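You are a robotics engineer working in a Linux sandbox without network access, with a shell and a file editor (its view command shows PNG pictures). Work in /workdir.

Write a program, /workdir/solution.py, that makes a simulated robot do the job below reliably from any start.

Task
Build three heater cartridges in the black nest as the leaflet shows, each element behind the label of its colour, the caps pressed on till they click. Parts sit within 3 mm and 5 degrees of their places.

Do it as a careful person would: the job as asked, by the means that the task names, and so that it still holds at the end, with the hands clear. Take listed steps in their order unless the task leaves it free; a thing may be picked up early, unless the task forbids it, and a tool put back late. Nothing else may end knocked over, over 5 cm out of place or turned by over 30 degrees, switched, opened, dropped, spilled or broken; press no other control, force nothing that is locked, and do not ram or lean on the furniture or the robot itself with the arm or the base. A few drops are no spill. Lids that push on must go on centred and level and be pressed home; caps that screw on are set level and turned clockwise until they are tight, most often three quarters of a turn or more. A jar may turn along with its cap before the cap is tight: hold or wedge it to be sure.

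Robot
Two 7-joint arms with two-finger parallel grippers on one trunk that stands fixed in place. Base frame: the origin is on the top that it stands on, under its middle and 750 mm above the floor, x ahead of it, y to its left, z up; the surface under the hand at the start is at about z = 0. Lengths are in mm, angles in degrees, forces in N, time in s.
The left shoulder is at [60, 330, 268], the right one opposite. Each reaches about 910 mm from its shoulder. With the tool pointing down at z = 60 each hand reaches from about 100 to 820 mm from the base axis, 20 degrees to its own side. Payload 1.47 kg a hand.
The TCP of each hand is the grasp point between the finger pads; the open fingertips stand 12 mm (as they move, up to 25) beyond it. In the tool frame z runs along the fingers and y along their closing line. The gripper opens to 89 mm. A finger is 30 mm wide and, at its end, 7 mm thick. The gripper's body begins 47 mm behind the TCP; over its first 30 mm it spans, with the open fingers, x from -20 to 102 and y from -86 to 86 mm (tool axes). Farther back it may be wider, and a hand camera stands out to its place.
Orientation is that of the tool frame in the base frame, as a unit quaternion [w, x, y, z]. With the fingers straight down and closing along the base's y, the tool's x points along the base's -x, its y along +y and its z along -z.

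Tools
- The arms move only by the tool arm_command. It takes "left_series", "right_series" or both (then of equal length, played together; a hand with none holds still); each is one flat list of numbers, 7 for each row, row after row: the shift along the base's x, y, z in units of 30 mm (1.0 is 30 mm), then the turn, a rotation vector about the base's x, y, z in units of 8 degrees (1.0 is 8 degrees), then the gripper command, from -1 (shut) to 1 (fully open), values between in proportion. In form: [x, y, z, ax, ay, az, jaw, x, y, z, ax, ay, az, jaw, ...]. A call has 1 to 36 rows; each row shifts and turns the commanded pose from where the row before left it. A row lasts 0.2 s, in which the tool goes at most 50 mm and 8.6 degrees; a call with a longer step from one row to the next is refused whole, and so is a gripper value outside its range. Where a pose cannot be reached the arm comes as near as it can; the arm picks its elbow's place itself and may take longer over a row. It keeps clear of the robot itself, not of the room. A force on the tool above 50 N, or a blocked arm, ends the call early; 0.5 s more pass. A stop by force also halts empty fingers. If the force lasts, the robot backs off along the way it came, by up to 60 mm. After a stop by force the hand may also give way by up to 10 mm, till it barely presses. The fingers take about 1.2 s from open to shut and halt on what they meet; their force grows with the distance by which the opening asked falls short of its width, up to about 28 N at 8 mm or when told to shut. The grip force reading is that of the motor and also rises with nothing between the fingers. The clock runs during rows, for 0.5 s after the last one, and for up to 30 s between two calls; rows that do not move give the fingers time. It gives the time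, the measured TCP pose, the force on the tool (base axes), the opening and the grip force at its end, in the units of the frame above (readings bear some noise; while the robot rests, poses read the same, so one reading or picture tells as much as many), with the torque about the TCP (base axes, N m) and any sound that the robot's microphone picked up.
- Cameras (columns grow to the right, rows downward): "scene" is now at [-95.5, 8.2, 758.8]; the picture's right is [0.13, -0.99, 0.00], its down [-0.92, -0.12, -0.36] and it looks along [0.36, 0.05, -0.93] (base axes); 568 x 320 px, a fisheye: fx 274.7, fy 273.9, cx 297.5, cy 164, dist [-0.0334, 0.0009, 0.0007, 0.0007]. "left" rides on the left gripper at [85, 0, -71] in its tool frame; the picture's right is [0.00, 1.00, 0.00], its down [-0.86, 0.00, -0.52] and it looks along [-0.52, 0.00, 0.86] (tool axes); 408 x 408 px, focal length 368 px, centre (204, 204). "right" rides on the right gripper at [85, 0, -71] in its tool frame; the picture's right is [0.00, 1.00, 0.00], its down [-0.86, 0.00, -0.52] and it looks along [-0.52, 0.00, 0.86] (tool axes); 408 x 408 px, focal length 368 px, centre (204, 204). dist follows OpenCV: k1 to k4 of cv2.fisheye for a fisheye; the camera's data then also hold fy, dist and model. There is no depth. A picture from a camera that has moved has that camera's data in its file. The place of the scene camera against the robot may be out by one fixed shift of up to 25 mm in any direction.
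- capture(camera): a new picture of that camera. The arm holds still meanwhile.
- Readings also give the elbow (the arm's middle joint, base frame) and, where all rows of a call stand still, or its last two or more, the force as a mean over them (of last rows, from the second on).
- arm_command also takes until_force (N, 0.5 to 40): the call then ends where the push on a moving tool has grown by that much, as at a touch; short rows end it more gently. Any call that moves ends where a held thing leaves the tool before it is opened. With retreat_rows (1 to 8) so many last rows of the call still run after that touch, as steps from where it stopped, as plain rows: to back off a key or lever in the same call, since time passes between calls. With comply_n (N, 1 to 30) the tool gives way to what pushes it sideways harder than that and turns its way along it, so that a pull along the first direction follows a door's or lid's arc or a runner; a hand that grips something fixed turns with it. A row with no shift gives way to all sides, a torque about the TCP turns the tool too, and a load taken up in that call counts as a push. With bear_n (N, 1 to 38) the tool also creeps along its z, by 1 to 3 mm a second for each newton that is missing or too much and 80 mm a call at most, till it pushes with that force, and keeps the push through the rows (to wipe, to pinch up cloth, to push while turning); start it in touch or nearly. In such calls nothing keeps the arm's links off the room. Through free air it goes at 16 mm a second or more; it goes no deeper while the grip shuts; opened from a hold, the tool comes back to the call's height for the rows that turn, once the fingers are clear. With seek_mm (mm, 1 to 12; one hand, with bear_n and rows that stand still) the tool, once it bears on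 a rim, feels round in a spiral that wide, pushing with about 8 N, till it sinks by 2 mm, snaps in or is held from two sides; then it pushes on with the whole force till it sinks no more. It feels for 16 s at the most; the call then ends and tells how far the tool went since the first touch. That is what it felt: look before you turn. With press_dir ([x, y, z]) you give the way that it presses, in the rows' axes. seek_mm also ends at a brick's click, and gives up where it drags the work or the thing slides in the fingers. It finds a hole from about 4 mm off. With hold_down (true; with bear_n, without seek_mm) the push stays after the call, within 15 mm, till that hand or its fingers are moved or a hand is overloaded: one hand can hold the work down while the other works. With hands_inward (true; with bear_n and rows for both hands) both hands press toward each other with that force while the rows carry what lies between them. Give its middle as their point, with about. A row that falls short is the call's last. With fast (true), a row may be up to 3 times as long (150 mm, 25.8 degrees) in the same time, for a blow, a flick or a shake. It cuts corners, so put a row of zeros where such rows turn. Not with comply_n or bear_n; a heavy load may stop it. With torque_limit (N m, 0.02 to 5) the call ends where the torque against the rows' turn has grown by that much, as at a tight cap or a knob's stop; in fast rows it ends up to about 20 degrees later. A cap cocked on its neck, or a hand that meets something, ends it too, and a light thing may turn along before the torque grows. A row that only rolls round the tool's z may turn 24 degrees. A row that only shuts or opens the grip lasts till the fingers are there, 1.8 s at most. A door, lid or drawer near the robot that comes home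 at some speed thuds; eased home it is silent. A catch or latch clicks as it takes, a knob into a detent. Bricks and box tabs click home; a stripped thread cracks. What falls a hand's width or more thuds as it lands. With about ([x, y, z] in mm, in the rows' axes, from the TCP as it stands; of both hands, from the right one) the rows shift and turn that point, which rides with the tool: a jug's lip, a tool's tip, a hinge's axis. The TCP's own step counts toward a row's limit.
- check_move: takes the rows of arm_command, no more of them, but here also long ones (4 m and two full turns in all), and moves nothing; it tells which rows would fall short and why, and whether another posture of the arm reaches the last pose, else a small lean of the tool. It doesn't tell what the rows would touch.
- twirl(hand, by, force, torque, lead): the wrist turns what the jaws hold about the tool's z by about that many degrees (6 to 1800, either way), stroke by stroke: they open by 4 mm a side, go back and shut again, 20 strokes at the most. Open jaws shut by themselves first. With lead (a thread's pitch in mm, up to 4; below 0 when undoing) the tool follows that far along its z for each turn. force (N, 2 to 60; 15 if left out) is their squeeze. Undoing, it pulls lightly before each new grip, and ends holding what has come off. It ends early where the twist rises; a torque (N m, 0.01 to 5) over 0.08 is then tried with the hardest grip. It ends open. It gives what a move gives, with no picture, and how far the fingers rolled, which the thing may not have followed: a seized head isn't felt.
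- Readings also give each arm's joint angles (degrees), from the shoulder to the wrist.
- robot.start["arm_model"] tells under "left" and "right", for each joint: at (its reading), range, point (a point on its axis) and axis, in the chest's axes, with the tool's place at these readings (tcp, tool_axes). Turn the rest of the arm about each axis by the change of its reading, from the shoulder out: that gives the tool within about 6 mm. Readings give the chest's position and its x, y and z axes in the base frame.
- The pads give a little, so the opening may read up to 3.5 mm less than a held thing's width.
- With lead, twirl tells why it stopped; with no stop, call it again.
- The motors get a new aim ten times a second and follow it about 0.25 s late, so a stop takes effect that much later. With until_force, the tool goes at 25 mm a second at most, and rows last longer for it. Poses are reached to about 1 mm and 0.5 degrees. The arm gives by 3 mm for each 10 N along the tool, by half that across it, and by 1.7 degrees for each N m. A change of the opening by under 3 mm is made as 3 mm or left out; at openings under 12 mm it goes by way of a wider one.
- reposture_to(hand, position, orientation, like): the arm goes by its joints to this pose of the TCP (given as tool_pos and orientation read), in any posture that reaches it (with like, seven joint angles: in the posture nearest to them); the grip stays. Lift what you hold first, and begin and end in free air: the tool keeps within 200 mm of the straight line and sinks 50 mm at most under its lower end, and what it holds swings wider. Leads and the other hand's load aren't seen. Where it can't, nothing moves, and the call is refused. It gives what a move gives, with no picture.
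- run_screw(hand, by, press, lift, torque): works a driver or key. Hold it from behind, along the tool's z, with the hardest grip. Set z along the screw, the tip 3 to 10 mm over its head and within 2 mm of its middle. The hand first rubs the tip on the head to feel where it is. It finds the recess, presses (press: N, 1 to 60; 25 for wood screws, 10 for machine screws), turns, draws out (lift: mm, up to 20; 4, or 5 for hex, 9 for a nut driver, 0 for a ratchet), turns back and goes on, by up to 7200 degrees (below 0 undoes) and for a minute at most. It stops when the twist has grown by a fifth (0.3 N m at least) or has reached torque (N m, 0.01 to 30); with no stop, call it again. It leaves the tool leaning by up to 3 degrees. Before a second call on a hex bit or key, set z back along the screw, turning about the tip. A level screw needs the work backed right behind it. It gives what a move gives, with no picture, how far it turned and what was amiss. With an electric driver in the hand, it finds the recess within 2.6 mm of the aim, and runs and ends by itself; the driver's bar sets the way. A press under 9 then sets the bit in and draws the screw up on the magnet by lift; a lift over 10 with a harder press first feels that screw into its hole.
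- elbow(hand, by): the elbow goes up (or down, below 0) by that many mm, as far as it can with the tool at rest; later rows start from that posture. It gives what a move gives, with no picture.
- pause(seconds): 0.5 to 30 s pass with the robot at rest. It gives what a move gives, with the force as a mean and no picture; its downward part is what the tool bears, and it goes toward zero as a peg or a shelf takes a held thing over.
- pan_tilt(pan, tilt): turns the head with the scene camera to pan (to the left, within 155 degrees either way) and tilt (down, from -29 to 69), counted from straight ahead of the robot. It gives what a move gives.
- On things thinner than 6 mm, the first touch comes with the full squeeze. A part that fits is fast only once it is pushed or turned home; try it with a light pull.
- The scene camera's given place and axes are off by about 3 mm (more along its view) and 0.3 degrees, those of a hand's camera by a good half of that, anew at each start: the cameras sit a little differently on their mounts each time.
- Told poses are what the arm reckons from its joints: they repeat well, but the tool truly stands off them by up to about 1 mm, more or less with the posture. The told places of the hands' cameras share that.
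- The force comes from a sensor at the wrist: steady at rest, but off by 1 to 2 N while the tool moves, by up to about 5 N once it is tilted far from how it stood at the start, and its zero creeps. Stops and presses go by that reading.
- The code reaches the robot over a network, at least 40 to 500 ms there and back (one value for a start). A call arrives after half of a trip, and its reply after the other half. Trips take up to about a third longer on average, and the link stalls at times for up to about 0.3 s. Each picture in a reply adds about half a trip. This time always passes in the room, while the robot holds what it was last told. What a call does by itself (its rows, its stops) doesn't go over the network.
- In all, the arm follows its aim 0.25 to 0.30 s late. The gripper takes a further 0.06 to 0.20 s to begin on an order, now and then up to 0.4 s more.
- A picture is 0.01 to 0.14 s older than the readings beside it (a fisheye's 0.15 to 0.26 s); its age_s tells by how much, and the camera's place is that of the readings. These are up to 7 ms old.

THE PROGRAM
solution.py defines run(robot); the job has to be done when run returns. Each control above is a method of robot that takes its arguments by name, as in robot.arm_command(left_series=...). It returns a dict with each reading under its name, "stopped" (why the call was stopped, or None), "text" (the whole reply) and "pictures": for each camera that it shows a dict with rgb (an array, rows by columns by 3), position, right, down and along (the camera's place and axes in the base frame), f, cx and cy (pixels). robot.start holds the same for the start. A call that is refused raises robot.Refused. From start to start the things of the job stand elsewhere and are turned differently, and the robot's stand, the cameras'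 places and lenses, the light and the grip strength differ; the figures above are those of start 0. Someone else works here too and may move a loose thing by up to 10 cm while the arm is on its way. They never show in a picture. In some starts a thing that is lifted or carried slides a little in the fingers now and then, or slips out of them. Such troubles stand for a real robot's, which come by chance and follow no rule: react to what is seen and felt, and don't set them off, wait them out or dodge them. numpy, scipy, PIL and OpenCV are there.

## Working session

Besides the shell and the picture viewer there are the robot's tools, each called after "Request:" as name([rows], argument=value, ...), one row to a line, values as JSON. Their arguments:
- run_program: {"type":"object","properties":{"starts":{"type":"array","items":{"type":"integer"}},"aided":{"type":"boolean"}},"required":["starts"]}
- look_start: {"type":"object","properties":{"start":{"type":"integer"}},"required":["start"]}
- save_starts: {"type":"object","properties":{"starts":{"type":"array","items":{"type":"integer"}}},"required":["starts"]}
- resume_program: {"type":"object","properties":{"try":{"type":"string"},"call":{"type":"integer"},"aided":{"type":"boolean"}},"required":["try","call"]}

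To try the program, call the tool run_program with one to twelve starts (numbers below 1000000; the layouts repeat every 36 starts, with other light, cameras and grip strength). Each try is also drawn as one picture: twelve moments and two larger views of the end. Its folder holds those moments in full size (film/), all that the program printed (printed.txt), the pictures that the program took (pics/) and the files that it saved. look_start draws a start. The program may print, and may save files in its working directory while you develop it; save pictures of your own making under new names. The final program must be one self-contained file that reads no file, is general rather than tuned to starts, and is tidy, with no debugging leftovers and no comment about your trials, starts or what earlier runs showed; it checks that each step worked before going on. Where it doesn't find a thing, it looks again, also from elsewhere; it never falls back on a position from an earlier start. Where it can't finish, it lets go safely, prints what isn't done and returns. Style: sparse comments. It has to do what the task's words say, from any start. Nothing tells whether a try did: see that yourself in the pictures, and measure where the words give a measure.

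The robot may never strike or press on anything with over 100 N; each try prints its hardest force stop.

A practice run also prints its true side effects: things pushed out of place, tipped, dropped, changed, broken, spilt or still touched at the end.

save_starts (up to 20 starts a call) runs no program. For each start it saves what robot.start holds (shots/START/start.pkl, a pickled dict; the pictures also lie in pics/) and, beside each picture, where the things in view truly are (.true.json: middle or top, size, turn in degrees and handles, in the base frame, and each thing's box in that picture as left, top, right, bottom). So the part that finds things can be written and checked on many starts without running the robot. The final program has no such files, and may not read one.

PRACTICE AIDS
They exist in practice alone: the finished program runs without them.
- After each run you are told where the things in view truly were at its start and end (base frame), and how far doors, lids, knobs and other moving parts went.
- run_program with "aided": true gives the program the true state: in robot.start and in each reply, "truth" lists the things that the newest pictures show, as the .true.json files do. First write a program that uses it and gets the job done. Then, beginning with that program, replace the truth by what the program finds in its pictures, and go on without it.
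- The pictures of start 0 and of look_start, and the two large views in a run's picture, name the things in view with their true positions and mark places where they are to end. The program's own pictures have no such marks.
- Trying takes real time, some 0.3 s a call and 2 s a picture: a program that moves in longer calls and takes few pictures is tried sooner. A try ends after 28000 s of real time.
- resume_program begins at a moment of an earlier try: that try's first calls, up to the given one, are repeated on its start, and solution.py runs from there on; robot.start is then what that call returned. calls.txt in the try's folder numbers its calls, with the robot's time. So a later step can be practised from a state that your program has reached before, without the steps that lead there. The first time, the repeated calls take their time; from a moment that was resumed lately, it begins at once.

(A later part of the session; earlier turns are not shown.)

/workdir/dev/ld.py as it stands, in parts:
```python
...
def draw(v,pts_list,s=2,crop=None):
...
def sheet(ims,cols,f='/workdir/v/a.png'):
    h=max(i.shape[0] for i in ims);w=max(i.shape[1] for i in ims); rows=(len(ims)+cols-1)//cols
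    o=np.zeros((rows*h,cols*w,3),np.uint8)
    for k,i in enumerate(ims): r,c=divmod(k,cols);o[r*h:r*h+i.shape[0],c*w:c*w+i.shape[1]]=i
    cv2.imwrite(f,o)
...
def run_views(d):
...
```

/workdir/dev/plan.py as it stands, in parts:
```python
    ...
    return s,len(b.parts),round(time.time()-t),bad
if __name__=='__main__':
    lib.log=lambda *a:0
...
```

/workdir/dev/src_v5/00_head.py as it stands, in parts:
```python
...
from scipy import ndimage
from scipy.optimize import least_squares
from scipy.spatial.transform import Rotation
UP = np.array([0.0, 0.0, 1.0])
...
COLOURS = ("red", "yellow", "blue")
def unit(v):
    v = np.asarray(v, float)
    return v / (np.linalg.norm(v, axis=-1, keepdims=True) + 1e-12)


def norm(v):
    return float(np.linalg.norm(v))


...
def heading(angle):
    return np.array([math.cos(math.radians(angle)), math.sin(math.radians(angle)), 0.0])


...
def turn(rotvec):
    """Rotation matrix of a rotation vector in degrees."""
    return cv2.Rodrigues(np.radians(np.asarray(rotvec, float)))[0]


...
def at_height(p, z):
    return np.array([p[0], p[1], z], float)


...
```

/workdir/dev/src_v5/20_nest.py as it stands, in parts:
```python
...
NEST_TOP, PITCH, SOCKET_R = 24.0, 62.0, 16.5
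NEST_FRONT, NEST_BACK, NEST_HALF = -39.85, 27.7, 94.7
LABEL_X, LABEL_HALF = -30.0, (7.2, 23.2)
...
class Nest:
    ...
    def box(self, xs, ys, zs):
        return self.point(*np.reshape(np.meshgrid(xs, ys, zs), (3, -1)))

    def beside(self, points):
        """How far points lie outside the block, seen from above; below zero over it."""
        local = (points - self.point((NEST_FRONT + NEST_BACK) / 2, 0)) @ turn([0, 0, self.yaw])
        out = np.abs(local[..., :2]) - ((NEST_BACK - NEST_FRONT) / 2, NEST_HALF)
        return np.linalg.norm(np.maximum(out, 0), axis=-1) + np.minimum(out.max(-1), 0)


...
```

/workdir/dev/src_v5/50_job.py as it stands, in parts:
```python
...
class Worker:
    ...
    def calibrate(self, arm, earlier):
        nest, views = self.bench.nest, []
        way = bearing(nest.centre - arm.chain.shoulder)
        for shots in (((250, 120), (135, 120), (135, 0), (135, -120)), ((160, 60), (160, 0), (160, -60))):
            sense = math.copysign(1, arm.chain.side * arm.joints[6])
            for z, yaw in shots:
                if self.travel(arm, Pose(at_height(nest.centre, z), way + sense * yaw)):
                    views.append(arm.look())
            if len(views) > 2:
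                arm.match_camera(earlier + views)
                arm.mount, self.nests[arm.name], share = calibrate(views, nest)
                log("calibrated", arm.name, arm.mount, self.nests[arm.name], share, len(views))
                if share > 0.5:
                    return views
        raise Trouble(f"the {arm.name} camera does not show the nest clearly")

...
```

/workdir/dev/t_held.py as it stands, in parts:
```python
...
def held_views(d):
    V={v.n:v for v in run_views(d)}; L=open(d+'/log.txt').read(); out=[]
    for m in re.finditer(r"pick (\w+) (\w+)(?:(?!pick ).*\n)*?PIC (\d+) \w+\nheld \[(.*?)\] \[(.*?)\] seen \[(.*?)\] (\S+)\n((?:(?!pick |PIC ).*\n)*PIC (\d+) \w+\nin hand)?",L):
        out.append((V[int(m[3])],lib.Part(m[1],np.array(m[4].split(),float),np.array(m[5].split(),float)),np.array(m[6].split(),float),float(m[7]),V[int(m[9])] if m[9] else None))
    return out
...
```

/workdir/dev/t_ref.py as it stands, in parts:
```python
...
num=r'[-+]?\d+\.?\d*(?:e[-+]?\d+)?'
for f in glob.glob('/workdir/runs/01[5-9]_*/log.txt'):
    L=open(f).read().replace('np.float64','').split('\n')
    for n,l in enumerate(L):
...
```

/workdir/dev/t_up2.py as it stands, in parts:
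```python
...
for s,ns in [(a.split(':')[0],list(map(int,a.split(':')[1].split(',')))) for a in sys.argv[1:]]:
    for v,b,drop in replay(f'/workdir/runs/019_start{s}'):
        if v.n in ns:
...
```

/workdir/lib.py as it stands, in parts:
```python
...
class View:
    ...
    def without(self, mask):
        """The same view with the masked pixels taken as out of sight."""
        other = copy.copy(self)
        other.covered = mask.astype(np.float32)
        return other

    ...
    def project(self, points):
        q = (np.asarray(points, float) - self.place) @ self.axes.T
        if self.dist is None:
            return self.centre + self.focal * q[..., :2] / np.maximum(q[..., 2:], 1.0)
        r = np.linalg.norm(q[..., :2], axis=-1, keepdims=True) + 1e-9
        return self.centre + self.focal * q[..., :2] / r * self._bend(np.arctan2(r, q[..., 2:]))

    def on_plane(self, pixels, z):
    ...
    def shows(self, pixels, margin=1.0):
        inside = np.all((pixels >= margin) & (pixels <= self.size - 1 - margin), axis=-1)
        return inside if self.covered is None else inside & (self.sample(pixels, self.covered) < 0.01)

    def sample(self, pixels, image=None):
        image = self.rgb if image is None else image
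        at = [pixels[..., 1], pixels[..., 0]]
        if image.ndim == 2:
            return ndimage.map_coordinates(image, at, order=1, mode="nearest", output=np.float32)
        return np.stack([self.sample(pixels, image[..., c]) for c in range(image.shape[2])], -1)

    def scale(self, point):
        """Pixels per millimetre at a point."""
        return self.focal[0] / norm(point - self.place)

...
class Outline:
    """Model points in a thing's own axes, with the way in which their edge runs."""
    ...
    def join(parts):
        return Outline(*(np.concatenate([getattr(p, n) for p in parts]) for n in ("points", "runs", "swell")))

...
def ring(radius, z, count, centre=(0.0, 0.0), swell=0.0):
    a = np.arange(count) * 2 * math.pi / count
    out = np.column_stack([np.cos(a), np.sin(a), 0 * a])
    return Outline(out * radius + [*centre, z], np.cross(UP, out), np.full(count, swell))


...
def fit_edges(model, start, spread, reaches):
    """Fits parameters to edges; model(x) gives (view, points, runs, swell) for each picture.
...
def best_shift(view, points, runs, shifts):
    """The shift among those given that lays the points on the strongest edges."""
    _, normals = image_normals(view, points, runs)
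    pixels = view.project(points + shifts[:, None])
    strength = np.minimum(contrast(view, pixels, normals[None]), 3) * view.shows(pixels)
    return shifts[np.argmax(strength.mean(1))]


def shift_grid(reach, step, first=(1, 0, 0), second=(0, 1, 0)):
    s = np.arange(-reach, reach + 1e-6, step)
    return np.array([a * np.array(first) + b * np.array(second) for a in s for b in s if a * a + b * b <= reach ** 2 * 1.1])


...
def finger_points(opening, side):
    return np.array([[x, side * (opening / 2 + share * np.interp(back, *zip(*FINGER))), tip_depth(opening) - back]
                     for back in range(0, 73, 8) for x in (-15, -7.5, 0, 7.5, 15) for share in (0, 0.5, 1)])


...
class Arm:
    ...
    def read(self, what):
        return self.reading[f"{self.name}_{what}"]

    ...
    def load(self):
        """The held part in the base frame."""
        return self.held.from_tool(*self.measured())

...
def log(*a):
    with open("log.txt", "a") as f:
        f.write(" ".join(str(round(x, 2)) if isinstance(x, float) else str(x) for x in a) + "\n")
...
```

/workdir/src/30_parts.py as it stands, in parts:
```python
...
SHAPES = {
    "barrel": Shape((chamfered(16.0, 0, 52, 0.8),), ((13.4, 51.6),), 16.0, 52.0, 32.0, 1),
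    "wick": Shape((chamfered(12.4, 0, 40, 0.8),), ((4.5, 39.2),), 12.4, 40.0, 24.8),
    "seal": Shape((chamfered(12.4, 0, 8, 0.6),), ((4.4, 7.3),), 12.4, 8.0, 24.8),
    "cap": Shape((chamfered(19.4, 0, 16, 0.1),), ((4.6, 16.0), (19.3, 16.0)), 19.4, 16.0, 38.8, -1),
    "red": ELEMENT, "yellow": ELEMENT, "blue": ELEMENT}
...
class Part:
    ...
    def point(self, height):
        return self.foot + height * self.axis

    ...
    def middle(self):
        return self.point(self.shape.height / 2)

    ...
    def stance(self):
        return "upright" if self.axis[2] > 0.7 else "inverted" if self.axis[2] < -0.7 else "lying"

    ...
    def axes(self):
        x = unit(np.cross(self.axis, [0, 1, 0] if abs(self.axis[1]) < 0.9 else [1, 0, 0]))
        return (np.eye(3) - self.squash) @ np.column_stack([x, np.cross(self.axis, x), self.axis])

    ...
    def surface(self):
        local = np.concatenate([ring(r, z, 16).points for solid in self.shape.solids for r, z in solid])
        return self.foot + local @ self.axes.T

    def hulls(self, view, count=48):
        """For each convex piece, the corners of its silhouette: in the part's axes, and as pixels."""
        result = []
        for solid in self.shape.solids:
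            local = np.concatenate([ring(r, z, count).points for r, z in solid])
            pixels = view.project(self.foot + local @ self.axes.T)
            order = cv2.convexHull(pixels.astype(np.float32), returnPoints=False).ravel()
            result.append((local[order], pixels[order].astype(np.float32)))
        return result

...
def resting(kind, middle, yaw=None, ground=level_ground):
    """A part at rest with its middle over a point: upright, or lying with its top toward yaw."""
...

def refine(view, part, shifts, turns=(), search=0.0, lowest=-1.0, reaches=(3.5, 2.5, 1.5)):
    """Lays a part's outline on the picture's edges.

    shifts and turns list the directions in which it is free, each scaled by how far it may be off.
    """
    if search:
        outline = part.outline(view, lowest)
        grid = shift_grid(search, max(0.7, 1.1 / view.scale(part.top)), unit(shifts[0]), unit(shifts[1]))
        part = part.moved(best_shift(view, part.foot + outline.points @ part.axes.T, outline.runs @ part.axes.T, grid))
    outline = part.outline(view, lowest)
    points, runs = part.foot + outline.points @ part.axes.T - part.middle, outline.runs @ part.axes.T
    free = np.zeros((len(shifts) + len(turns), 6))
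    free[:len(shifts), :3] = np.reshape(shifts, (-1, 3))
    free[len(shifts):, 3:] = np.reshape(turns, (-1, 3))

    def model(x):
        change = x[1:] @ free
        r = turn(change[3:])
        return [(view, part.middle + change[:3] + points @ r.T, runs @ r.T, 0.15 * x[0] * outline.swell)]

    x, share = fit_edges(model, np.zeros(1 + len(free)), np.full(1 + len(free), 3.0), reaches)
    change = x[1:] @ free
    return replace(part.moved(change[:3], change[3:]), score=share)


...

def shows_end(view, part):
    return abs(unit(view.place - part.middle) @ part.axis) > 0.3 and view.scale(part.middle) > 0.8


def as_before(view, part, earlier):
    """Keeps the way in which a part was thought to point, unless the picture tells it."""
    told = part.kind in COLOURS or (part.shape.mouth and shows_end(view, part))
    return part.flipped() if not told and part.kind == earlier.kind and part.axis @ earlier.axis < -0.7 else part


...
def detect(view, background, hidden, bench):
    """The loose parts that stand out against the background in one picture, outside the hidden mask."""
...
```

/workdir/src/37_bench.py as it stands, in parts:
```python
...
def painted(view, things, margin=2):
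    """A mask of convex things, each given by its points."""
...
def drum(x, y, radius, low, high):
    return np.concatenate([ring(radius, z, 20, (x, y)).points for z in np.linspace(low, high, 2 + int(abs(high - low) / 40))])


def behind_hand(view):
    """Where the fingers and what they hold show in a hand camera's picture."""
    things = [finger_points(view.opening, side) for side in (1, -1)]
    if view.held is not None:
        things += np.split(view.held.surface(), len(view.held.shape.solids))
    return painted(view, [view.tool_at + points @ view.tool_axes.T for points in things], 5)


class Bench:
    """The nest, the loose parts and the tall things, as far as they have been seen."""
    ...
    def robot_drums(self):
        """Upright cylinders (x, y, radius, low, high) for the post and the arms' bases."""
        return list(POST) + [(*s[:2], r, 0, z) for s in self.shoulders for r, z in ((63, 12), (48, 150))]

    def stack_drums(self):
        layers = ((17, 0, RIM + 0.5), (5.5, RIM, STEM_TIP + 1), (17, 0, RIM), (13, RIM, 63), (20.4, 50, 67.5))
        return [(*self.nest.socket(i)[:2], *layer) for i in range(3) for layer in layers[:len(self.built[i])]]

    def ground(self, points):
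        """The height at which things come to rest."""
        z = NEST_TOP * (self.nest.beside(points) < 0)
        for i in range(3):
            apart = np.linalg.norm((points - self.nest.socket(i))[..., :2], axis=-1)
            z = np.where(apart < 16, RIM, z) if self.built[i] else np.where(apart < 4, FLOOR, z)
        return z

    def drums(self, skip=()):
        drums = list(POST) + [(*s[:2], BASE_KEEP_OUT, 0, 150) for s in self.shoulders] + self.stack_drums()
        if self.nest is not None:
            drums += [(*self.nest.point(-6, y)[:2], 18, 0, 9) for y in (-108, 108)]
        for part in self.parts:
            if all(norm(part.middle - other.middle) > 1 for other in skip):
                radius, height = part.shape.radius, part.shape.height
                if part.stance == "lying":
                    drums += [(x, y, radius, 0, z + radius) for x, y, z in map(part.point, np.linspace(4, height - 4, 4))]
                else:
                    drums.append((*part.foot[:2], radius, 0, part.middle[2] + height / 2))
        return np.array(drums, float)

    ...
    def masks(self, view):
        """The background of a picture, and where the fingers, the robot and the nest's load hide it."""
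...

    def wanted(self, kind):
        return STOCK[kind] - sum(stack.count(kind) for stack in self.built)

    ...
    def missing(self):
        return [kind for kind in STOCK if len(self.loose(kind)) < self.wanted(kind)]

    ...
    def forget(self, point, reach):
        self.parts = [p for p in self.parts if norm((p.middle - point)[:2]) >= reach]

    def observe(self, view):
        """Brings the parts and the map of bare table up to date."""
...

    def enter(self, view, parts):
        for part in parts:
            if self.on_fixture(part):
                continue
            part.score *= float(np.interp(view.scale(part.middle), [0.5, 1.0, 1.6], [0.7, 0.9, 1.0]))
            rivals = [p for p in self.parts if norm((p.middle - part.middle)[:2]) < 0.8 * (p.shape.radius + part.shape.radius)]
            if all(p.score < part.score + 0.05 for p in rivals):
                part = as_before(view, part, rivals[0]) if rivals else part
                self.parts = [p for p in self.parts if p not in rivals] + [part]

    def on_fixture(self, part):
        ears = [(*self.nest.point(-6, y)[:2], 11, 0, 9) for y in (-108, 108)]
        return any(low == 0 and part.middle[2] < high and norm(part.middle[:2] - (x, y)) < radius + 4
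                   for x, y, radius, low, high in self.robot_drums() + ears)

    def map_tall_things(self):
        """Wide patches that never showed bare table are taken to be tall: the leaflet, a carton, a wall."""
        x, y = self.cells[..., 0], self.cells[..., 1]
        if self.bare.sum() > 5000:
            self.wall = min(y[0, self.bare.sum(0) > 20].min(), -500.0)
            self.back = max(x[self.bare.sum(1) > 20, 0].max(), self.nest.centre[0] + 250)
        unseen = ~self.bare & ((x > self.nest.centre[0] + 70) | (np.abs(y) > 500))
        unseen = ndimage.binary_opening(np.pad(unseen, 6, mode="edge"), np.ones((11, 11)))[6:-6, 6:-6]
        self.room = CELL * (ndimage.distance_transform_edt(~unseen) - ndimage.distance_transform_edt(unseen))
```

View /workdir/v/a.png

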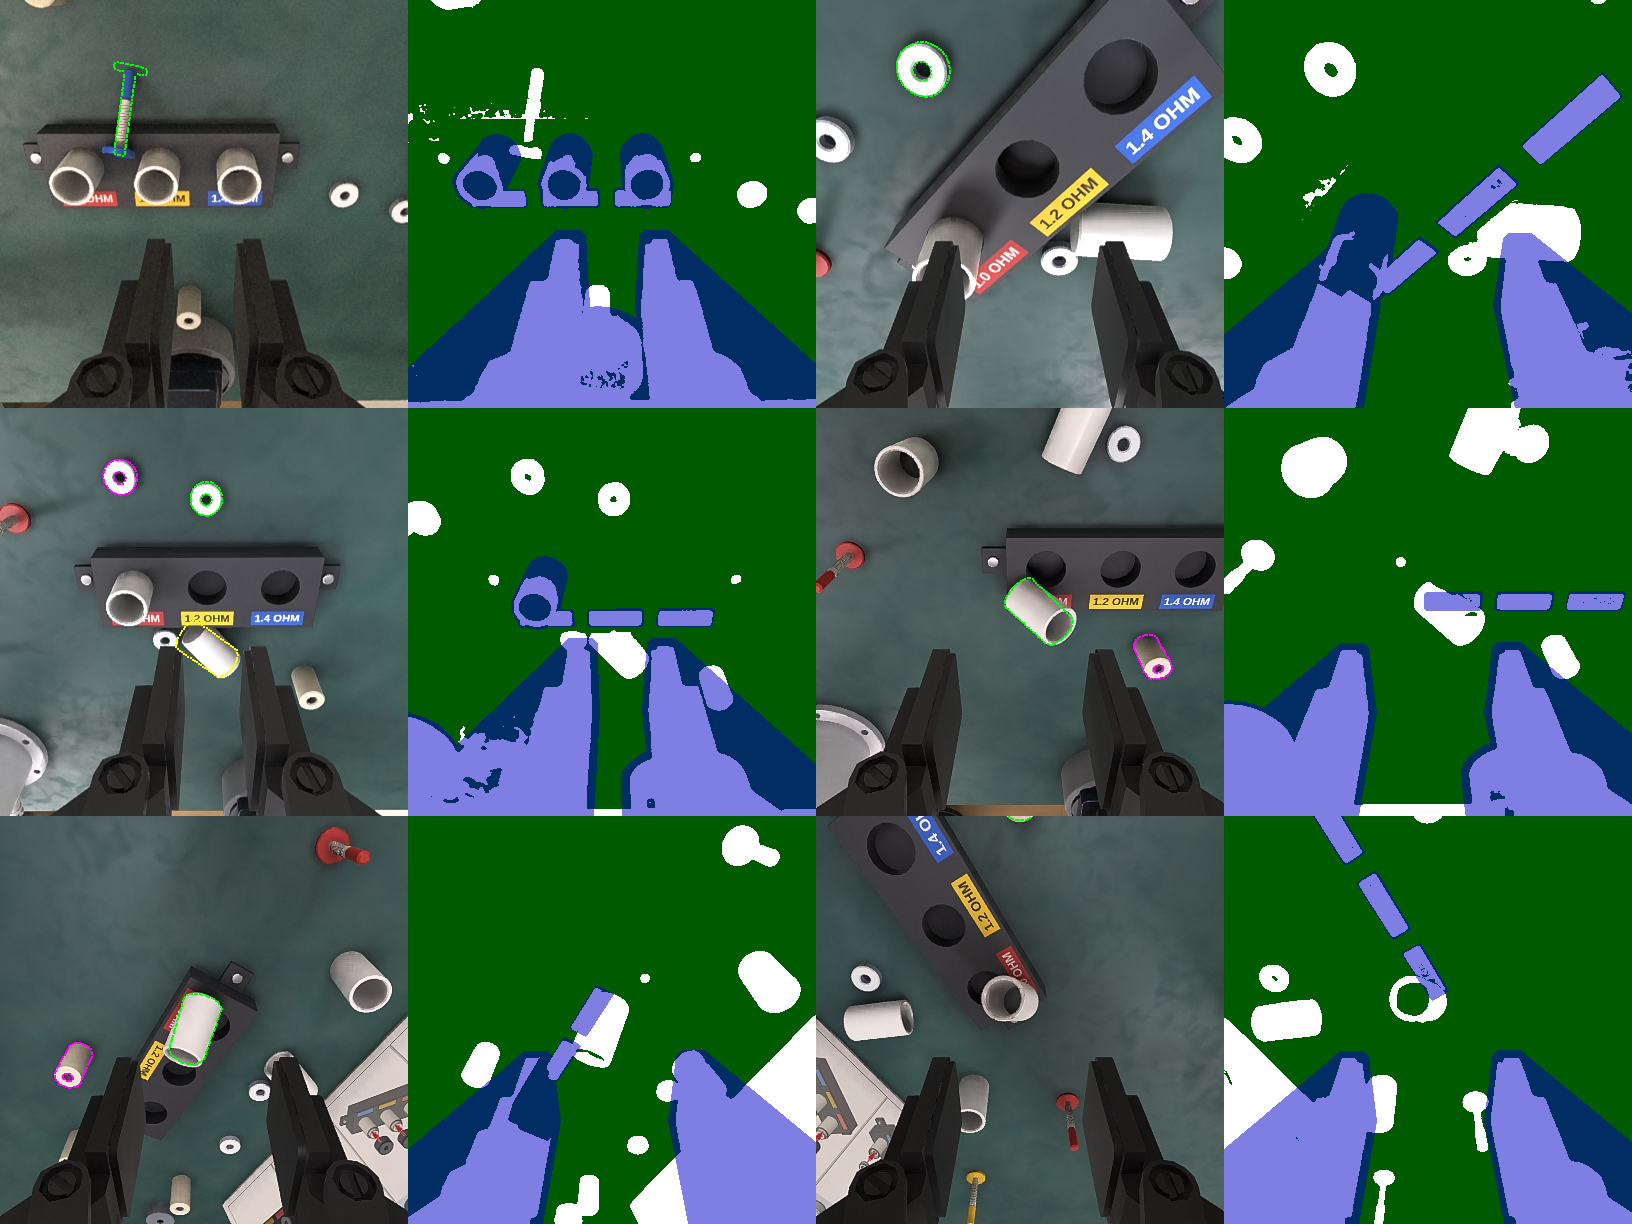

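```bash
cd /workdir; diff dev/src_v4/30_parts.py dev/src_v5/30_parts.py; diff dev/src_v4/37_bench.py dev/src_v5/37_bench.py
```

```text
110,111c110,115
< def resting(kind, middle, yaw=None):
<     """A part on the table with its middle over a point: upright, or lying with its top toward yaw."""
---
> def level_ground(points):
>     return np.zeros(np.shape(points)[:-1])
> 
> 
> def resting(kind, middle, yaw=None, ground=level_ground):
>     """A part at rest with its middle over a point: upright, or lying with its top toward yaw."""
113,117c117,130
<     axis, z = UP, shape.height / 2
<     if yaw is not None:
<         axis = unit(heading(yaw) - UP * (shape.radius - shape.grip_width / 2) / (shape.height - 4))
<         z = shape.radius + axis[2] * (shape.height / 2 - 4)
<     return Part(kind, at_height(middle, z) - axis * shape.height / 2, axis)
---
>     if yaw is None:
>         return Part(kind, at_height(middle, ground(middle)), UP)
>     s = np.linspace(2, shape.height - 2, 16) - shape.height / 2
>     radius = np.where(s == s[0], shape.radius, shape.grip_width / 2)
>     i, k = (v.ravel() for v in np.meshgrid(range(6), range(7, 16)))
>     cos = 1.0
>     for _ in range(2):
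>         # it lies on the two supports, one each side of its weight, that hold it highest
>         z = ground(middle + np.outer(cos * s, heading(yaw))) + cos * radius
>         slopes = np.clip((z[k] - z[i]) / (s[k] - s[i]), -0.65, 0.65)
>         best = np.argmax(z[i] + slopes * (s[6] - s[i]))
>         sin, cos = slopes[best], math.sqrt(1 - slopes[best] ** 2)
>     axis = cos * heading(yaw) + sin * UP
>     return Part(kind, at_height(middle, z[i[best]] - sin * s[i[best]]) - axis * shape.height / 2, axis)
149c162,163
<     return refine(view, part, LEVEL, [8 * UP] if part.stance == "lying" else [], search)
---
>     turns = [8 * UP, 2 * np.cross(part.axis, UP) * (abs(part.axis[2]) > 0.2)] if part.stance == "lying" else []
>     return refine(view, part, LEVEL, turns, search)
193,194c207,208
< def read_blob(view, inside, hidden, toppled):
<     """The part that best explains a blob, given as arrays of rows and columns."""
---
> def read_blob(view, inside, hidden, ground):
>     """The part that best explains a blob, given as rows and columns; upright unless the ground is given."""
207c221,222
<     def centred(part):
---
>     def centred(kind, z, yaw, ground):
>         part = resting(kind, view.on_plane(pixels.mean(0), z), yaw, ground)
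212c227
<                 part = part.moved(there - here)
---
>                 part = resting(kind, part.middle + there - here, yaw, ground)
215c230,232
<     guesses = []
---
>     spot, levels, guesses = view.on_plane(pixels.mean(0), NEST_TOP), [(0.0, level_ground, 1.0)], []
>     if ground is not None and ground(spot + shift_grid(50, 10)).any():
>         levels += [(z, ground, 0.95) for z in (0.0, NEST_TOP, RIM)]
217d233
<         spot = view.on_plane(pixels.mean(0), shape.height / 3)
219,222c235,236
<         if match < 0.35:
<             continue
<         parts = [(centred(resting(kind, spot)), 1.0)]
<         if toppled:
---
>         stances = [(None, 1.0)]
>         if ground is not None:
224,225c238,243
<             parts += [(centred(resting(kind, spot, yaw)), prior) for yaw in range(0, 360 if kind in COLOURS else 180, 12)]
<         guesses += sorted(((overlap(p), match * prior, p) for p, prior in parts), key=lambda g: -g[0])[:3]
---
>             stances += [(yaw, prior) for yaw in range(0, 360 if kind in COLOURS else 180, 12)]
>         for z, support, likely in levels if match > 0.35 else []:
>             parts = [(centred(kind, z + shape.height / 3, yaw, support), prior) for yaw, prior in stances[:1 if z == RIM else None]]
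>             if ground is not None:
>                 parts = [(p, prior) for p, prior in parts if p.middle[2] > ground(p.middle)]
>             guesses += sorted(((overlap(p), match * prior * likely, p) for p, prior in parts), key=lambda g: -g[0])[:3]
227c245
<     for fit, match, part in sorted(guesses, key=lambda g: -g[0] * g[1])[:4]:
---
>     for fit, match, part in sorted(guesses, key=lambda g: -g[0] * g[1])[:3 + len(levels)]:
232c250
<     return right_way_round(view, best) if toppled and best is not None else best
---
>     return right_way_round(view, best) if ground is not None and best is not None else best
239,241c257,261
< def detect(view, hidden, toppled=False):
<     """The loose parts that stand out against the table in one picture, outside the hidden mask."""
<     labels, _ = ndimage.label(ndimage.binary_opening(~view.tints["table"] & ~hidden, np.ones((2, 2))), np.ones((3, 3)))
---
> def detect(view, background, hidden, ground=None):
>     """The loose parts that stand out against the background in one picture, outside the hidden mask."""
>     standing_out = ndimage.binary_opening(~background & ~hidden, np.ones((2, 2)))
>     bridges = cv2.morphologyEx(standing_out.astype(np.uint8), cv2.MORPH_CLOSE, np.ones((15, 15))) & hidden
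>     labels, _ = ndimage.label(standing_out | (bridges > 0) & (ground is not None), np.ones((3, 3)))
244c264
<         rows, columns = np.nonzero(ndimage.binary_fill_holes(labels[box] == k + 1))
---
>         rows, columns = np.nonzero(ndimage.binary_fill_holes(labels[box] == k + 1) & ~hidden[box])
247,253c267,271
<         spot = view.on_plane(pixels.mean(0), 15.0)
<         area = len(pixels) / view.scale(spot) ** 2
<         if len(pixels) > 20 and 200 < area < 4500 and on_table(spot) and view.shows(pixels).all():
<             part = read_blob(view, inside, hidden, toppled)
<             if part is not None and part.score > 0.35:
<                 found.append(part)
<     return found
---
>         if len(pixels) > 20 and view.shows(pixels).all():
>             spot = view.on_plane(pixels.mean(0), 15.0)
>             if 200 < len(pixels) / view.scale(spot) ** 2 < 4500 and on_table(spot):
>                 found.append(read_blob(view, inside, hidden, ground))
>     return [part for part in found if part is not None and part.score > 0.35]
5c5
< WALL_Y = -525.0   # till the side wall has been seen
---
> WALL_Y, BACK_X = -525.0, 600.0   # till the side and back walls have been seen
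7c7
< STACK_TOP, BASE_KEEP_OUT = 82.0, 73.0
---
> BASE_KEEP_OUT = 73.0
11,16c11,19
< def paint(mask, view, points):
<     """Fills the outline of a convex thing into a mask."""
<     points = points[(points - view.place) @ view.axes[2] > 15]
<     if len(points) > 2:
<         pixels = np.clip(view.project(points), -20000, 20000).astype(np.float32)
<         cv2.fillConvexPoly(mask, np.round(cv2.convexHull(pixels)).astype(np.int32), 1)
---
> def painted(view, things, margin=2):
>     """A mask of convex things, each given by its points."""
>     mask = np.zeros(view.size[::-1], np.uint8)
>     for points in things:
>         points = points[(points - view.place) @ view.axes[2] > 15]
>         if len(points) > 2:
>             pixels = np.clip(view.project(points), -20000, 20000).astype(np.float32)
>             cv2.fillConvexPoly(mask, np.round(cv2.convexHull(pixels)).astype(np.int32), 1)
>     return ndimage.binary_dilation(mask, iterations=margin)
20c23
<     return np.concatenate([ring(radius, z, 20, (x, y)).points for z in np.linspace(low, high, 2 + int((high - low) / 40))])
---
>     return np.concatenate([ring(radius, z, 20, (x, y)).points for z in np.linspace(low, high, 2 + int(abs(high - low) / 40))])
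24,31c27,31
<     """Where the fingers and what they hold show in a picture."""
<     mask = np.zeros(view.size[::-1], np.uint8)
<     if view.camera != "scene":
<         for side in (1, -1):
<             paint(mask, view, view.tool_at + finger_points(view.opening, side) @ view.tool_axes.T)
<         if view.held is not None:
<             mask |= view.held.from_tool(view.tool_at, view.tool_axes).silhouette(view, 0, mask.shape)
<     return ndimage.binary_dilation(mask, iterations=5)
---
>     """Where the fingers and what they hold show in a hand camera's picture."""
>     things = [finger_points(view.opening, side) for side in (1, -1)]
>     if view.held is not None:
>         things += np.split(view.held.surface(), len(view.held.shape.solids))
>     return painted(view, [view.tool_at + points @ view.tool_axes.T for points in things], 5)
38c38
<         self.shoulders, self.nest, self.wall = shoulders, None, WALL_Y
---
>         self.shoulders, self.nest, self.wall, self.back = shoulders, None, WALL_Y, BACK_X
40c40
<         self.upset = False   # whether parts may have fallen over
---
>         self.upset = False   # whether parts may have fallen
50c50,59
<         return [(*self.nest.socket(i)[:2], 20, 0, STACK_TOP) for i in range(3) if self.built[i]]
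---
>         layers = ((17, 0, RIM + 0.5), (5.5, RIM, STEM_TIP + 1), (17, 0, RIM), (13, RIM, 63), (20.4, 50, 67.5))
>         return [(*self.nest.socket(i)[:2], *layer) for i in range(3) for layer in layers[:len(self.built[i])]]
> 
>     def ground(self, points):
>         """The height at which things come to rest."""
>         z = NEST_TOP * (self.nest.beside(points) < 0)
>         for i in range(3):
>             apart = np.linalg.norm((points - self.nest.socket(i))[..., :2], axis=-1)
>             z = np.where(apart < 16, RIM, z) if self.built[i] else np.where(apart < 4, FLOOR, z)
>         return z
55d63
<             drums += [(*self.nest.point(x, y)[:2], 19, 0, NEST_TOP) for x in (-24, 12) for y in np.linspace(-79, 79, 9)]
59c67
<                 shape = part.shape
---
>                 radius, height = part.shape.radius, part.shape.height
61c69
<                     drums += [(*part.point(h)[:2], shape.radius, 0, 2 * shape.radius) for h in np.linspace(4, shape.height - 4, 4)]
---
>                     drums += [(x, y, radius, 0, z + radius) for x, y, z in map(part.point, np.linspace(4, height - 4, 4))]
63c71
<                     drums.append((*part.foot[:2], shape.radius, 0, shape.height))
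---
>                     drums.append((*part.foot[:2], radius, 0, part.middle[2] + height / 2))
67a76,78
>         def distance(out, over):
>             return (np.hypot(np.maximum(out, 0), np.maximum(over, 0)) + np.minimum(np.maximum(out, over), 0)).min()
> 
69,71d79
<         out = np.hypot(points[:, :1] - x, points[:, 1:2] - y) - radius
<         over = np.maximum(points[:, 2:] - high, np.where(low > 0, low, -99) - points[:, 2:])
<         near = np.hypot(np.maximum(out, 0), np.maximum(over, 0)) + np.minimum(np.maximum(out, over), 0)
72a81,84
>         near = distance(np.hypot(points[:, :1] - x, points[:, 1:2] - y) - radius,
>                         np.maximum(z[:, None] - high, np.where(low > 0, low, -99) - z[:, None]))
>         if self.nest is not None:
>             near = min(near, distance(self.nest.beside(points) - 1, z - NEST_TOP))
75,76c87,88
<         tall = np.maximum(room - 12, z - TALL)
<         return float(min(near.min(), tall.min(), (points[:, 1] - self.wall).min()))
---
>         tall = np.maximum(room - 12, z - TALL).min()
>         return float(min(near, tall, points[:, 1].min() - self.wall, self.back - points[:, 0].max()))
81,88c93,106
<     def hidden(self, view):
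<         """Where the fingers, the robot and the nest show in a picture."""
<         mask = np.zeros(view.size[::-1], np.uint8)
<         for x, y, radius, low, high in self.robot_drums() + self.stack_drums():
<             paint(mask, view, drum(x, y, radius + 2, low, min(high + 1, view.place[2] - 30)))
<         for xs, ys, top in (((NEST_FRONT - 2, NEST_BACK + 2), (-NEST_HALF - 2, NEST_HALF + 2), 1), ((-23, 11), (-123, 123), -17)):
<             paint(mask, view, self.nest.point(*np.reshape(np.meshgrid(xs, ys, (top, -NEST_TOP)), (3, -1))))
<         return ndimage.binary_dilation(mask, iterations=2) | behind_hand(view)
---
>     def masks(self, view):
>         """The background of a picture, and where the fingers, the robot and the nest's load hide it."""
>         nest, t = self.nest, view.tints
>         block = painted(view, [nest.box((NEST_FRONT - 2, NEST_BACK + 2), (-NEST_HALF - 2, NEST_HALF + 2), (1, -NEST_TOP)),
>                                nest.box((-23, 11), (-123, 123), (-17, -NEST_TOP))])
>         things = [drum(x, y, radius + 2, low, min(high + 1, view.place[2] - 30)) for x, y, radius, low, high in self.robot_drums()]
>         things += [drum(*stack) for stack in self.stack_drums()]
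>         things += [nest.box(LABEL_X + LABEL_HALF[0] * np.array([-1, 1]), y + LABEL_HALF[1] * np.array([-1, 1]), 0)
>                    for y in (-PITCH, 0, PITCH)]
>         hidden = painted(view, things) | behind_hand(view)
>         if not self.upset or np.sum(block & ~hidden) < 500:
>             return t["table"], hidden | block
>         dark = t["light"] < 1.6 * np.percentile(t["light"][block & ~hidden], 60)
>         return t["table"] | (block & dark & ~(t["red"] | t["yellow"] | t["blue"])), hidden
116,117c134,135
<         hidden = self.hidden(view)
<         self.enter(view, detect(view, hidden, self.upset))
---
>         background, hidden = self.masks(view)
>         self.enter(view, detect(view, background, hidden, self.ground if self.upset else None))
119,122c137,139
<             for part in self.parts:
<                 if (part.middle - view.place) @ view.axes[2] > 60:
<                     hidden = hidden | ndimage.binary_dilation(part.silhouette(view, 0, hidden.shape), iterations=3)
<             self.enter(view, detect(view, hidden, True))
---
>             # parts that touch one another show one by one
>             known = [points for p in self.parts for points in np.split(p.surface(), len(p.shape.solids))]
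>             self.enter(view, detect(view, background, hidden | painted(view, known, 3), self.ground))
136,138c153,156
<         x, y, _ = turn([0, 0, -self.nest.yaw]) @ (part.middle - self.nest.centre)
<         return ((NEST_FRONT < x < NEST_BACK and abs(y) < NEST_HALF) or (abs(x + 6) < 15 and abs(y) < 122)
<                 or any(low == 0 and norm(part.middle[:2] - (cx, cy)) < r + 4 for cx, cy, r, low, _ in self.robot_drums()))
---
>         ears = [(*self.nest.point(-6, y)[:2], 11, 0, 9) for y in (-108, 108)]
>         return part.middle[2] < self.ground(part.middle) or any(
>             low == 0 and part.middle[2] < high and norm(part.middle[:2] - (x, y)) < radius + 4
>             for x, y, radius, low, high in self.robot_drums() + ears)
143,144c161,163
<         rows = np.nonzero(self.bare.sum(0) > 20)[0]
<         self.wall = min(CORNER[1] + CELL * rows[0], -500.0) if len(rows) else WALL_Y
---
>         if self.bare.sum() > 5000:
>             self.wall = min(y[0, self.bare.sum(0) > 20].min(), -500.0)
>             self.back = max(x[self.bare.sum(1) > 20, 0].max(), self.nest.centre[0] + 250)
```

```bash
cd /workdir; cp dev/src_v4/30_parts.py src/30_parts.py; cp dev/src_v5/37_bench.py src/37_bench.py; python3 - <<'E'
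p='src/30_parts.py'; s=open(p).read()
a=s.index('def refine('); b=s.index('def shows_end')
s=s[:a]+'''def refine(views, part, shifts, turns=(), search=0.0, lowest=-1.0):
    """Lays a part's outline on the pictures' edges.

    shifts and turns list the directions in which it is free, each scaled by how far it may be off.
    """
    def outline(view):
        own = part.outline(view, lowest)
        return Outline(part.foot + own.points @ part.axes.T - part.middle, own.runs @ part.axes.T, own.swell)

    if search:
        first, grid = outline(views[0]), shift_grid(search, max(0.7, 1.1 / views[0].scale(part.top)), *unit(shifts))
        part = part.moved(best_shift(views[0], part.middle + first.points, first.runs, grid))
    outlines = [outline(view) for view in views]
    free = block_diag(np.reshape(shifts, (-1, 3)), np.reshape(turns, (-1, 3)))

    def model(x):
        change = x[1:] @ free
        r = turn(change[3:])
        return [(view, part.middle + change[:3] + o.points @ r.T, o.runs @ r.T, 0.15 * x[0] * o.swell)
                for view, o in zip(views, outlines)]

    x, share = fit_edges(model, np.zeros(1 + len(free)), np.full(1 + len(free), 3.0), (3.5, 2.5, 1.5))
    return replace(part.moved(*np.split(x[1:] @ free, 2)), score=share)


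LEVEL = ((3.0, 0.0, 0.0), (0.0, 3.0, 0.0))


def refine_resting(view, part, search=0.0):
    return refine([view], part, LEVEL, [8 * UP] if part.stance == "lying" else [], search)


'''+s[b:]
s=s.replace('''"upright" if self.axis[2] > 0.7 else "inverted" if self.axis[2] < -0.7 else "lying"''','''"upright" if self.axis[2] > 0.98 else "inverted" if self.axis[2] < -0.98 else "lying"''')
s=s.replace('''    def hulls(self, view, count=48):''','''    def pieces(self):
        return np.split(self.surface(), len(self.shape.solids))

    def hulls(self, view, count=48):''')
open(p,'w').write(s)

p='src/00_head.py'; s=open(p).read()
s=s.replace("from scipy.optimize import least_squares","from scipy.linalg import block_diag\nfrom scipy.optimize import least_squares, minimize")
open(p,'w').write(s)

p='src/50_job.py'; s=open(p).read()
s=s.replace("refine(view, ","refine([view], ")
open(p,'w').write(s)

p='src/37_bench.py'; s=open(p).read()
s=s.replace('''    things = [finger_points(view.opening, side) for side in (1, -1)]
    if view.held is not None:
        things += np.split(view.held.surface(), len(view.held.shape.solids))
''','''    things = [finger_points(view.opening, side) for side in (1, -1)] + (view.held.pieces() if view.held else [])
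''')
a=s.index('    def ground('); b=s.index('    def drums(')
s=s[:a]+s[b:]
a=s.index('    def masks('); b=s.index('    def wanted(')
s=s[:a]+'''    def hidden(self, view):
        """Where the fingers, the robot and what stands in the nest show in a picture."""
        things = [drum(x, y, radius + 2, low, min(high + 1, view.place[2] - 30)) for x, y, radius, low, high in self.robot_drums()]
        return painted(view, things + [drum(*stack) for stack in self.stack_drums()]) | behind_hand(view)

    def known(self, view):
        return painted(view, [piece for part in self.parts for piece in part.pieces()], 3)

'''+s[b:]
s=s.replace('''        background, hidden = self.masks(view)
        self.enter(view, detect(view, background, hidden, self.ground if self.upset else None))
        if self.upset and self.missing():
            # parts that touch one another show one by one
            known = [points for p in self.parts for points in np.split(p.surface(), len(p.shape.solids))]
            self.enter(view, detect(view, background, hidden | painted(view, known, 3), self.ground))
''','''        hidden = self.hidden(view) | painted(view, self.nest.pieces())
        self.enter(view, detect(view, hidden, self.upset))
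        if self.upset and self.missing():
            # parts that touch one another show one by one
            self.enter(view, detect(view, hidden | self.known(view), True))
''')
a=s.index('    def enter('); b=s.index('    def map_tall_things(')
s=s[:a]+'''    def enter(self, view, parts):
        for part in parts:
            part.score *= float(np.interp(view.scale(part.middle), [0.5, 1.0, 1.6], [0.7, 0.9, 1.0]))
            rivals = [p for p in self.parts if norm((p.middle - part.middle)[:2]) < 0.8 * (p.shape.radius + part.shape.radius)]
            # one picture cannot tell what lies by the nest from what lies on it
            doubtful = self.upset and self.nest.beside(part.middle) < 45 and not any(
                p.kind == part.kind and norm(p.middle - part.middle) < 6 and abs(p.axis @ part.axis) > 0.99 for p in rivals)
            if not doubtful and not self.on_fixture(part) and all(p.score < part.score + 0.05 for p in rivals):
                part = as_before(view, part, rivals[0]) if rivals else part
                self.parts = [p for p in self.parts if p not in rivals] + [part]

    def on_fixture(self, part):
        return self.nest.beside(part.middle) < 0 or any(
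            low == 0 and norm(part.middle[:2] - (x, y)) < radius + 4 for x, y, radius, low, _ in self.robot_drums() + self.nest.ears())

'''+s[b:]
s=s.replace('''            drums += [(*self.nest.point(-6, y)[:2], 18, 0, 9) for y in (-108, 108)]
''','''            drums += self.nest.ears()
''')
open(p,'w').write(s)

p='src/20_nest.py'; s=open(p).read()
s=s.replace('''    def beside(self''','''    def pieces(self):
        return [self.box((NEST_FRONT - 2, NEST_BACK + 2), (-NEST_HALF - 2, NEST_HALF + 2), (1, -NEST_TOP)),
                self.box((-23, 11), (-123, 123), (-17, -NEST_TOP))]

    def label(self, i):
        return self.box(LABEL_X + LABEL_HALF[0] * np.array([-1, 1]), (i - 1) * PITCH + LABEL_HALF[1] * np.array([-1, 1]), 0)

    def ears(self):
        return [(*self.point(-6, y)[:2], 17, 0, 9) for y in (-108, 108)]

    def beside(self''')
open(p,'w').write(s)
E
cat > src/38_fallen.py <<'E'
# ---------------------------------------------------------------- parts that have fallen on or against the nest

VOXEL = 2.0


def evidence(view, bench, kind):
    """For each pixel, how far it speaks for (up to 1) or against (down to -1) a part that is not yet known."""
    nest, t = bench.nest, view.tints
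    hidden, block = bench.hidden(view) | bench.known(view), painted(view, nest.pieces())
    coloured = t["red"] | t["yellow"] | t["blue"]
    dark = block & ~coloured & (t["light"] < 1.6 * np.percentile(t["light"][block], 35))
    shown = ndimage.binary_fill_holes(~t["table"] & ~dark & ~hidden)
    votes = np.where(shown, 0.6 if kind in COLOURS else 1.0 * ~coloured, np.where(dark, -0.5, -1.0))
    votes[hidden | painted(view, [nest.label(i) for i in range(3)])] = 0
    if kind in COLOURS:
        votes[t[kind] & ~painted(view, [nest.label(nest.colours.index(kind))])] = 1
    return ndimage.gaussian_filter(votes, 1.0)


def inner_points(shape):
    """Points just under a part's surface, counted from its middle."""
    rings = [ring(solid[1][0] - 1.5, z - shape.height / 2, 6).points for solid in shape.solids
             for z in np.linspace(solid[0][1] + 1.5, solid[-1][1] - 1.5, 2 + int(solid[-1][1] / 15))]
    return np.concatenate(rings)


def find_fallen(views, bench, kind):
    """A part in any attitude on or by the nest, from pictures taken from several sides; or None."""
    nest, shape = bench.nest, SHAPES[kind]
    corner = at_height(nest.centre - (130, 190, 0), -2.0)
    voxels = corner + VOXEL * np.moveaxis(np.indices((125, 190, 56)), 0, -1)
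    volume = np.zeros(voxels.shape[:3])
    for view in views:
        pixels = view.project(voxels)
        behind = (voxels[..., 2] < NEST_TOP) & (nest.beside(view.on_plane(pixels, NEST_TOP)) < 0)
        volume += view.sample(pixels, evidence(view, bench, kind)) * view.shows(pixels) * ~behind / len(views)
    volume[..., 0] = -1

    def support(middles, part, order=0):
        points = middles[..., None, :] + inner @ part.axes.T
        return ndimage.map_coordinates(volume, np.moveaxis((points - corner) / VOXEL, -1, 0), order=order, cval=-1).mean(-1)

    def climb(part):
        def moved(x):
            return part.moved(x[:3], 2 * x[3:] @ part.axes.T[:2])
        return moved(minimize(lambda x: -support(moved(x).middle, moved(x), 1), np.zeros(5), method="Nelder-Mead",
                              options={"initial_simplex": 3 * np.eye(6, 5), "maxfev": 200}).x)

    inner = inner_points(shape)
    density = ndimage.gaussian_filter(np.maximum(volume, 0) ** 2, 2.5) * (nest.beside(voxels) < 55)
    found = []
    for _ in range(2):
        apart = np.linalg.norm(voxels - voxels.reshape(-1, 3)[density.argmax()], axis=-1)
        middles = voxels[::2, ::2, ::2][apart[::2, ::2, ::2] < shape.height / 2 + 10]
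        density[apart < 40] = 0
        guesses = []
        for z in np.sin(np.radians(np.arange(-90 if kind in COLOURS else 0, 91, 15))):
            for yaw in np.linspace(0, 360, 1 + int(24 * math.sqrt(1 - z * z)), endpoint=False):
                part = Part(kind, np.zeros(3), math.sqrt(1 - z * z) * heading(yaw) + z * UP)
                scores = support(middles, part)
                guesses.append((scores.max(), part.moved(middles[scores.argmax()] - part.middle)))
        for _, part in sorted(guesses, key=lambda g: -g[0])[:5]:
            part = climb(part)
            for _ in range(2):
                part = refine([view.without(behind_hand(view)) for view in views], part, 3 * np.eye(3), 8 * part.axes.T[:2])
            found.append((float(support(part.middle, part, 1)), part))
    return sorted(found, key=lambda f: -f[0] * f[1].score)


E
sh mk.sh; cd dev; cat > t_up.py <<'E'
# replays a run; after each drop, fits the fallen part to the next views
from plan import *
import re
lib.log=lambda *a:0
def cases(d):
    f='/workdir/dev/cache_'+d.split('/')[-1]+'.pkl'
    try: return pickle.load(open(f,'rb'))
    except FileNotFoundError: pass
    import copy
    L=open(d+'/log.txt').read().replace('np.float64','').split('\n'); V={v.n:v for v in run_views(d)}
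    b=lib.Bench([np.array([60,330,268.]),np.array([60,-330,268.])]); out=[]; cur=None; early=[]
    for l in L:
        if l.startswith('calibrated'):
            m=re.search(r'array\(\[(.*?)\]\), yaw=\((.*?)\), colours=(\(.*?\))',l)
            b.nest=lib.Nest(np.array(eval('['+m[1]+']')),float(m[2]),eval(m[3]))
        elif l.startswith('parts'):
            b.parts=[lib.resting(k,c+[0]) for k,c,s in eval(l[6:l.index('MISS')])]
            for p in b.parts: p.score=.6
        elif l.startswith('confirm ') and 'edges' not in l: last=np.array([float(x) for x in re.findall(r'\[(.*?)\]',l)[1].split()])
        elif l.startswith('held'): b.forget(last,15)
        elif l.startswith('pick'): cur=None
        elif l.startswith('BUILT'): b.built[int(l.split()[2])].append(l.split()[1]); cur=None
        elif l.startswith('DROPPED'): b.upset=True; cur=[l.split()[1],[],None]; out.append(cur)
        elif l.startswith('PIC') and cur and len(cur[1])<4:
            v=V[int(l.split()[1])]; b.observe(v); cur[1].append(v); cur[2]=copy.deepcopy(b)
    out=[c for c in out if len(c[1])>1]
    pickle.dump(out,open(f,'wb')); return out
def one(d):
    ims=[]; o=[]
    for kind,views,b in cases(d):
        t=time.time(); views=views[:3]
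        F=lib.find_fallen(views,b,kind); s,p=F[0]
        o.append(f"{d[-7:]} n{[v.n for v in views]} {kind} {time.time()-t:.0f}s "+' | '.join(f"{p.middle.round()} ax{p.axis[2]:.2f} v{s:.2f} e{p.score:.2f}" for s,p in [F[0],F[3],F[-1]]))
        ims+=[draw(v,[p.foot+p.outline(v).points@p.axes.T],2,(p.middle,66)) for v in (views+views)[:3]]
    return '\n'.join(o),ims
if __name__=='__main__':
    I=[]
    for r,ims in Pool(2).imap(one,[f'/workdir/runs/{s[:3]}_start{s[4:]}' if ':' in s else f'/workdir/runs/019_start{s}' for s in sys.argv[1:]]): print(r,flush=True); I+=ims
    sheet(I,6)
E
python3 t_up.py 34 35 1 6 11 28 16 33 27 30 7 3
```

```text
start34 n[43, 44, 45] red 7s [277. 104.  59.] ax1.00 v0.46 e0.78 | [277. 104.  59.] ax1.00 v0.46 e0.75 | [280.  99.  58.] ax0.99 v0.42 e0.43
start34 n[92, 93, 94] yellow 5s [281.  46.  57.] ax1.00 v0.52 e0.42 | [276.  45.  57.] ax0.99 v0.50 e0.44 | [282.  48.  57.] ax0.99 v0.53 e0.36
start35 n[25, 26] barrel 3s [228.  65.  19.] ax0.29 v0.68 e0.44 | [231.  59.  32.] ax0.69 v0.76 e0.36 | [229.  62.  26.] ax0.68 v0.76 e0.33
_start1 n[21, 22] barrel 3s [ 315. -137.   29.] ax0.75 v0.02 e0.32 | [ 308. -154.   30.] ax0.47 v-0.01 e0.44 | [ 324. -148.   14.] ax-0.32 v-0.14 e0.39
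_start1 n[33, 34, 35] barrel 2s [223.  47.  25.] ax0.99 v0.34 e0.30 | [233.  45.  35.] ax0.91 v0.29 e0.26 | [239.  40.  36.] ax0.46 v0.16 e0.25
_start1 n[52, 53, 54] red 5s [278.  55.  59.] ax1.00 v0.58 e0.77 | [281.  58.  61.] ax-0.98 v0.53 e0.35 | [217.  38.  31.] ax0.70 v0.41 e0.27
_start6 n[21, 22] barrel 2s [309. -60.  21.] ax0.30 v0.01 e0.48 | [313. -55.  26.] ax0.55 v-0.02 e0.63 | [287. 153.  15.] ax0.09 v-0.14 e0.28
_start6 n[64, 65, 66] red 6s [275. 150.  58.] ax1.00 v0.36 e0.70 | [279. 154.  57.] ax0.98 v0.41 e0.46 | [282. 154.  39.] ax0.95 v0.34 e0.38
start11 n[28, 29, 30] barrel 3s [117. -46.  26.] ax1.00 v0.92 e0.67 | [117. -46.  26.] ax1.00 v0.92 e0.67 | [117. -46.  26.] ax1.00 v0.92 e0.67
start11 n[53, 54, 55] yellow 6s [143.  51.  19.] ax-0.56 v0.59 e0.76 | [163.  40.  37.] ax-0.71 v0.70 e0.33 | [155.  52.  24.] ax-0.69 v0.59 e0.27
start28 n[21, 22, 23] barrel 3s [245. 110.  51.] ax1.00 v0.90 e0.90 | [245. 110.  51.] ax1.00 v0.90 e0.90 | [245. 110.  51.] ax1.00 v0.90 e0.90
start28 n[85, 86, 87] barrel 3s [237.  92.  14.] ax0.05 v-0.11 e0.38 | [224.  85.  18.] ax0.06 v-0.14 e0.36 | [236.  84.  12.] ax-0.02 v-0.22 e0.34

start33 n[21, 22, 23] barrel 3s [389.  95.  16.] ax0.00 v0.73 e1.00 | [387.  99.  19.] ax0.30 v0.58 e0.55 | [287. 193.  14.] ax-0.08 v-0.14 e0.36
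start27 n[27, 28, 29] barrel 3s [296. 147.  15.] ax0.02 v-0.02 e0.29 | [288.  -4.  14.] ax0.08 v-0.14 e0.21 | [285.   2.  17.] ax-0.21 v-0.19 e0.31
start27 n[52, 53] yellow 5s [357. 222.   8.] ax-0.14 v0.54 e0.87 | [354. 186.  30.] ax0.88 v0.12 e0.23 | [300. 148.   8.] ax-0.00 v-0.01 e0.28
start27 n[105, 106] cap 1s [288. 162.  11.] ax1.00 v0.05 e0.26 | [288. 163.  10.] ax1.00 v0.03 e0.28 | [299. -18.  17.] ax-0.10 v-0.11 e0.36
start27 n[109, 110] cap 1s [236. -35.  13.] ax0.83 v0.68 e0.40 | [236. -35.  13.] ax0.83 v0.62 e0.41 | [289. 161.  12.] ax0.94 v-0.03 e0.29

_start7 n[21, 22] barrel 3s [316. -86.  33.] ax0.75 v0.02 e0.25 | [ 313. -105.   22.] ax-0.01 v-0.02 e0.35 | [287.  90.  11.] ax-0.03 v-0.22 e0.21
_start7 n[25, 26, 27] barrel 3s [275.  88.  55.] ax0.83 v0.67 e0.84 | [275.  88.  55.] ax0.83 v0.67 e0.83 | [275.  88.  55.] ax0.83 v0.67 e0.82
_start3 n[27, 28, 29] barrel 2s [288.  41.  16.] ax-0.02 v-0.02 e0.30 | [292.  35.  18.] ax-0.31 v-0.04 e0.32 | [ 290. -107.   18.] ax-0.02 v-0.15 e0.26
```

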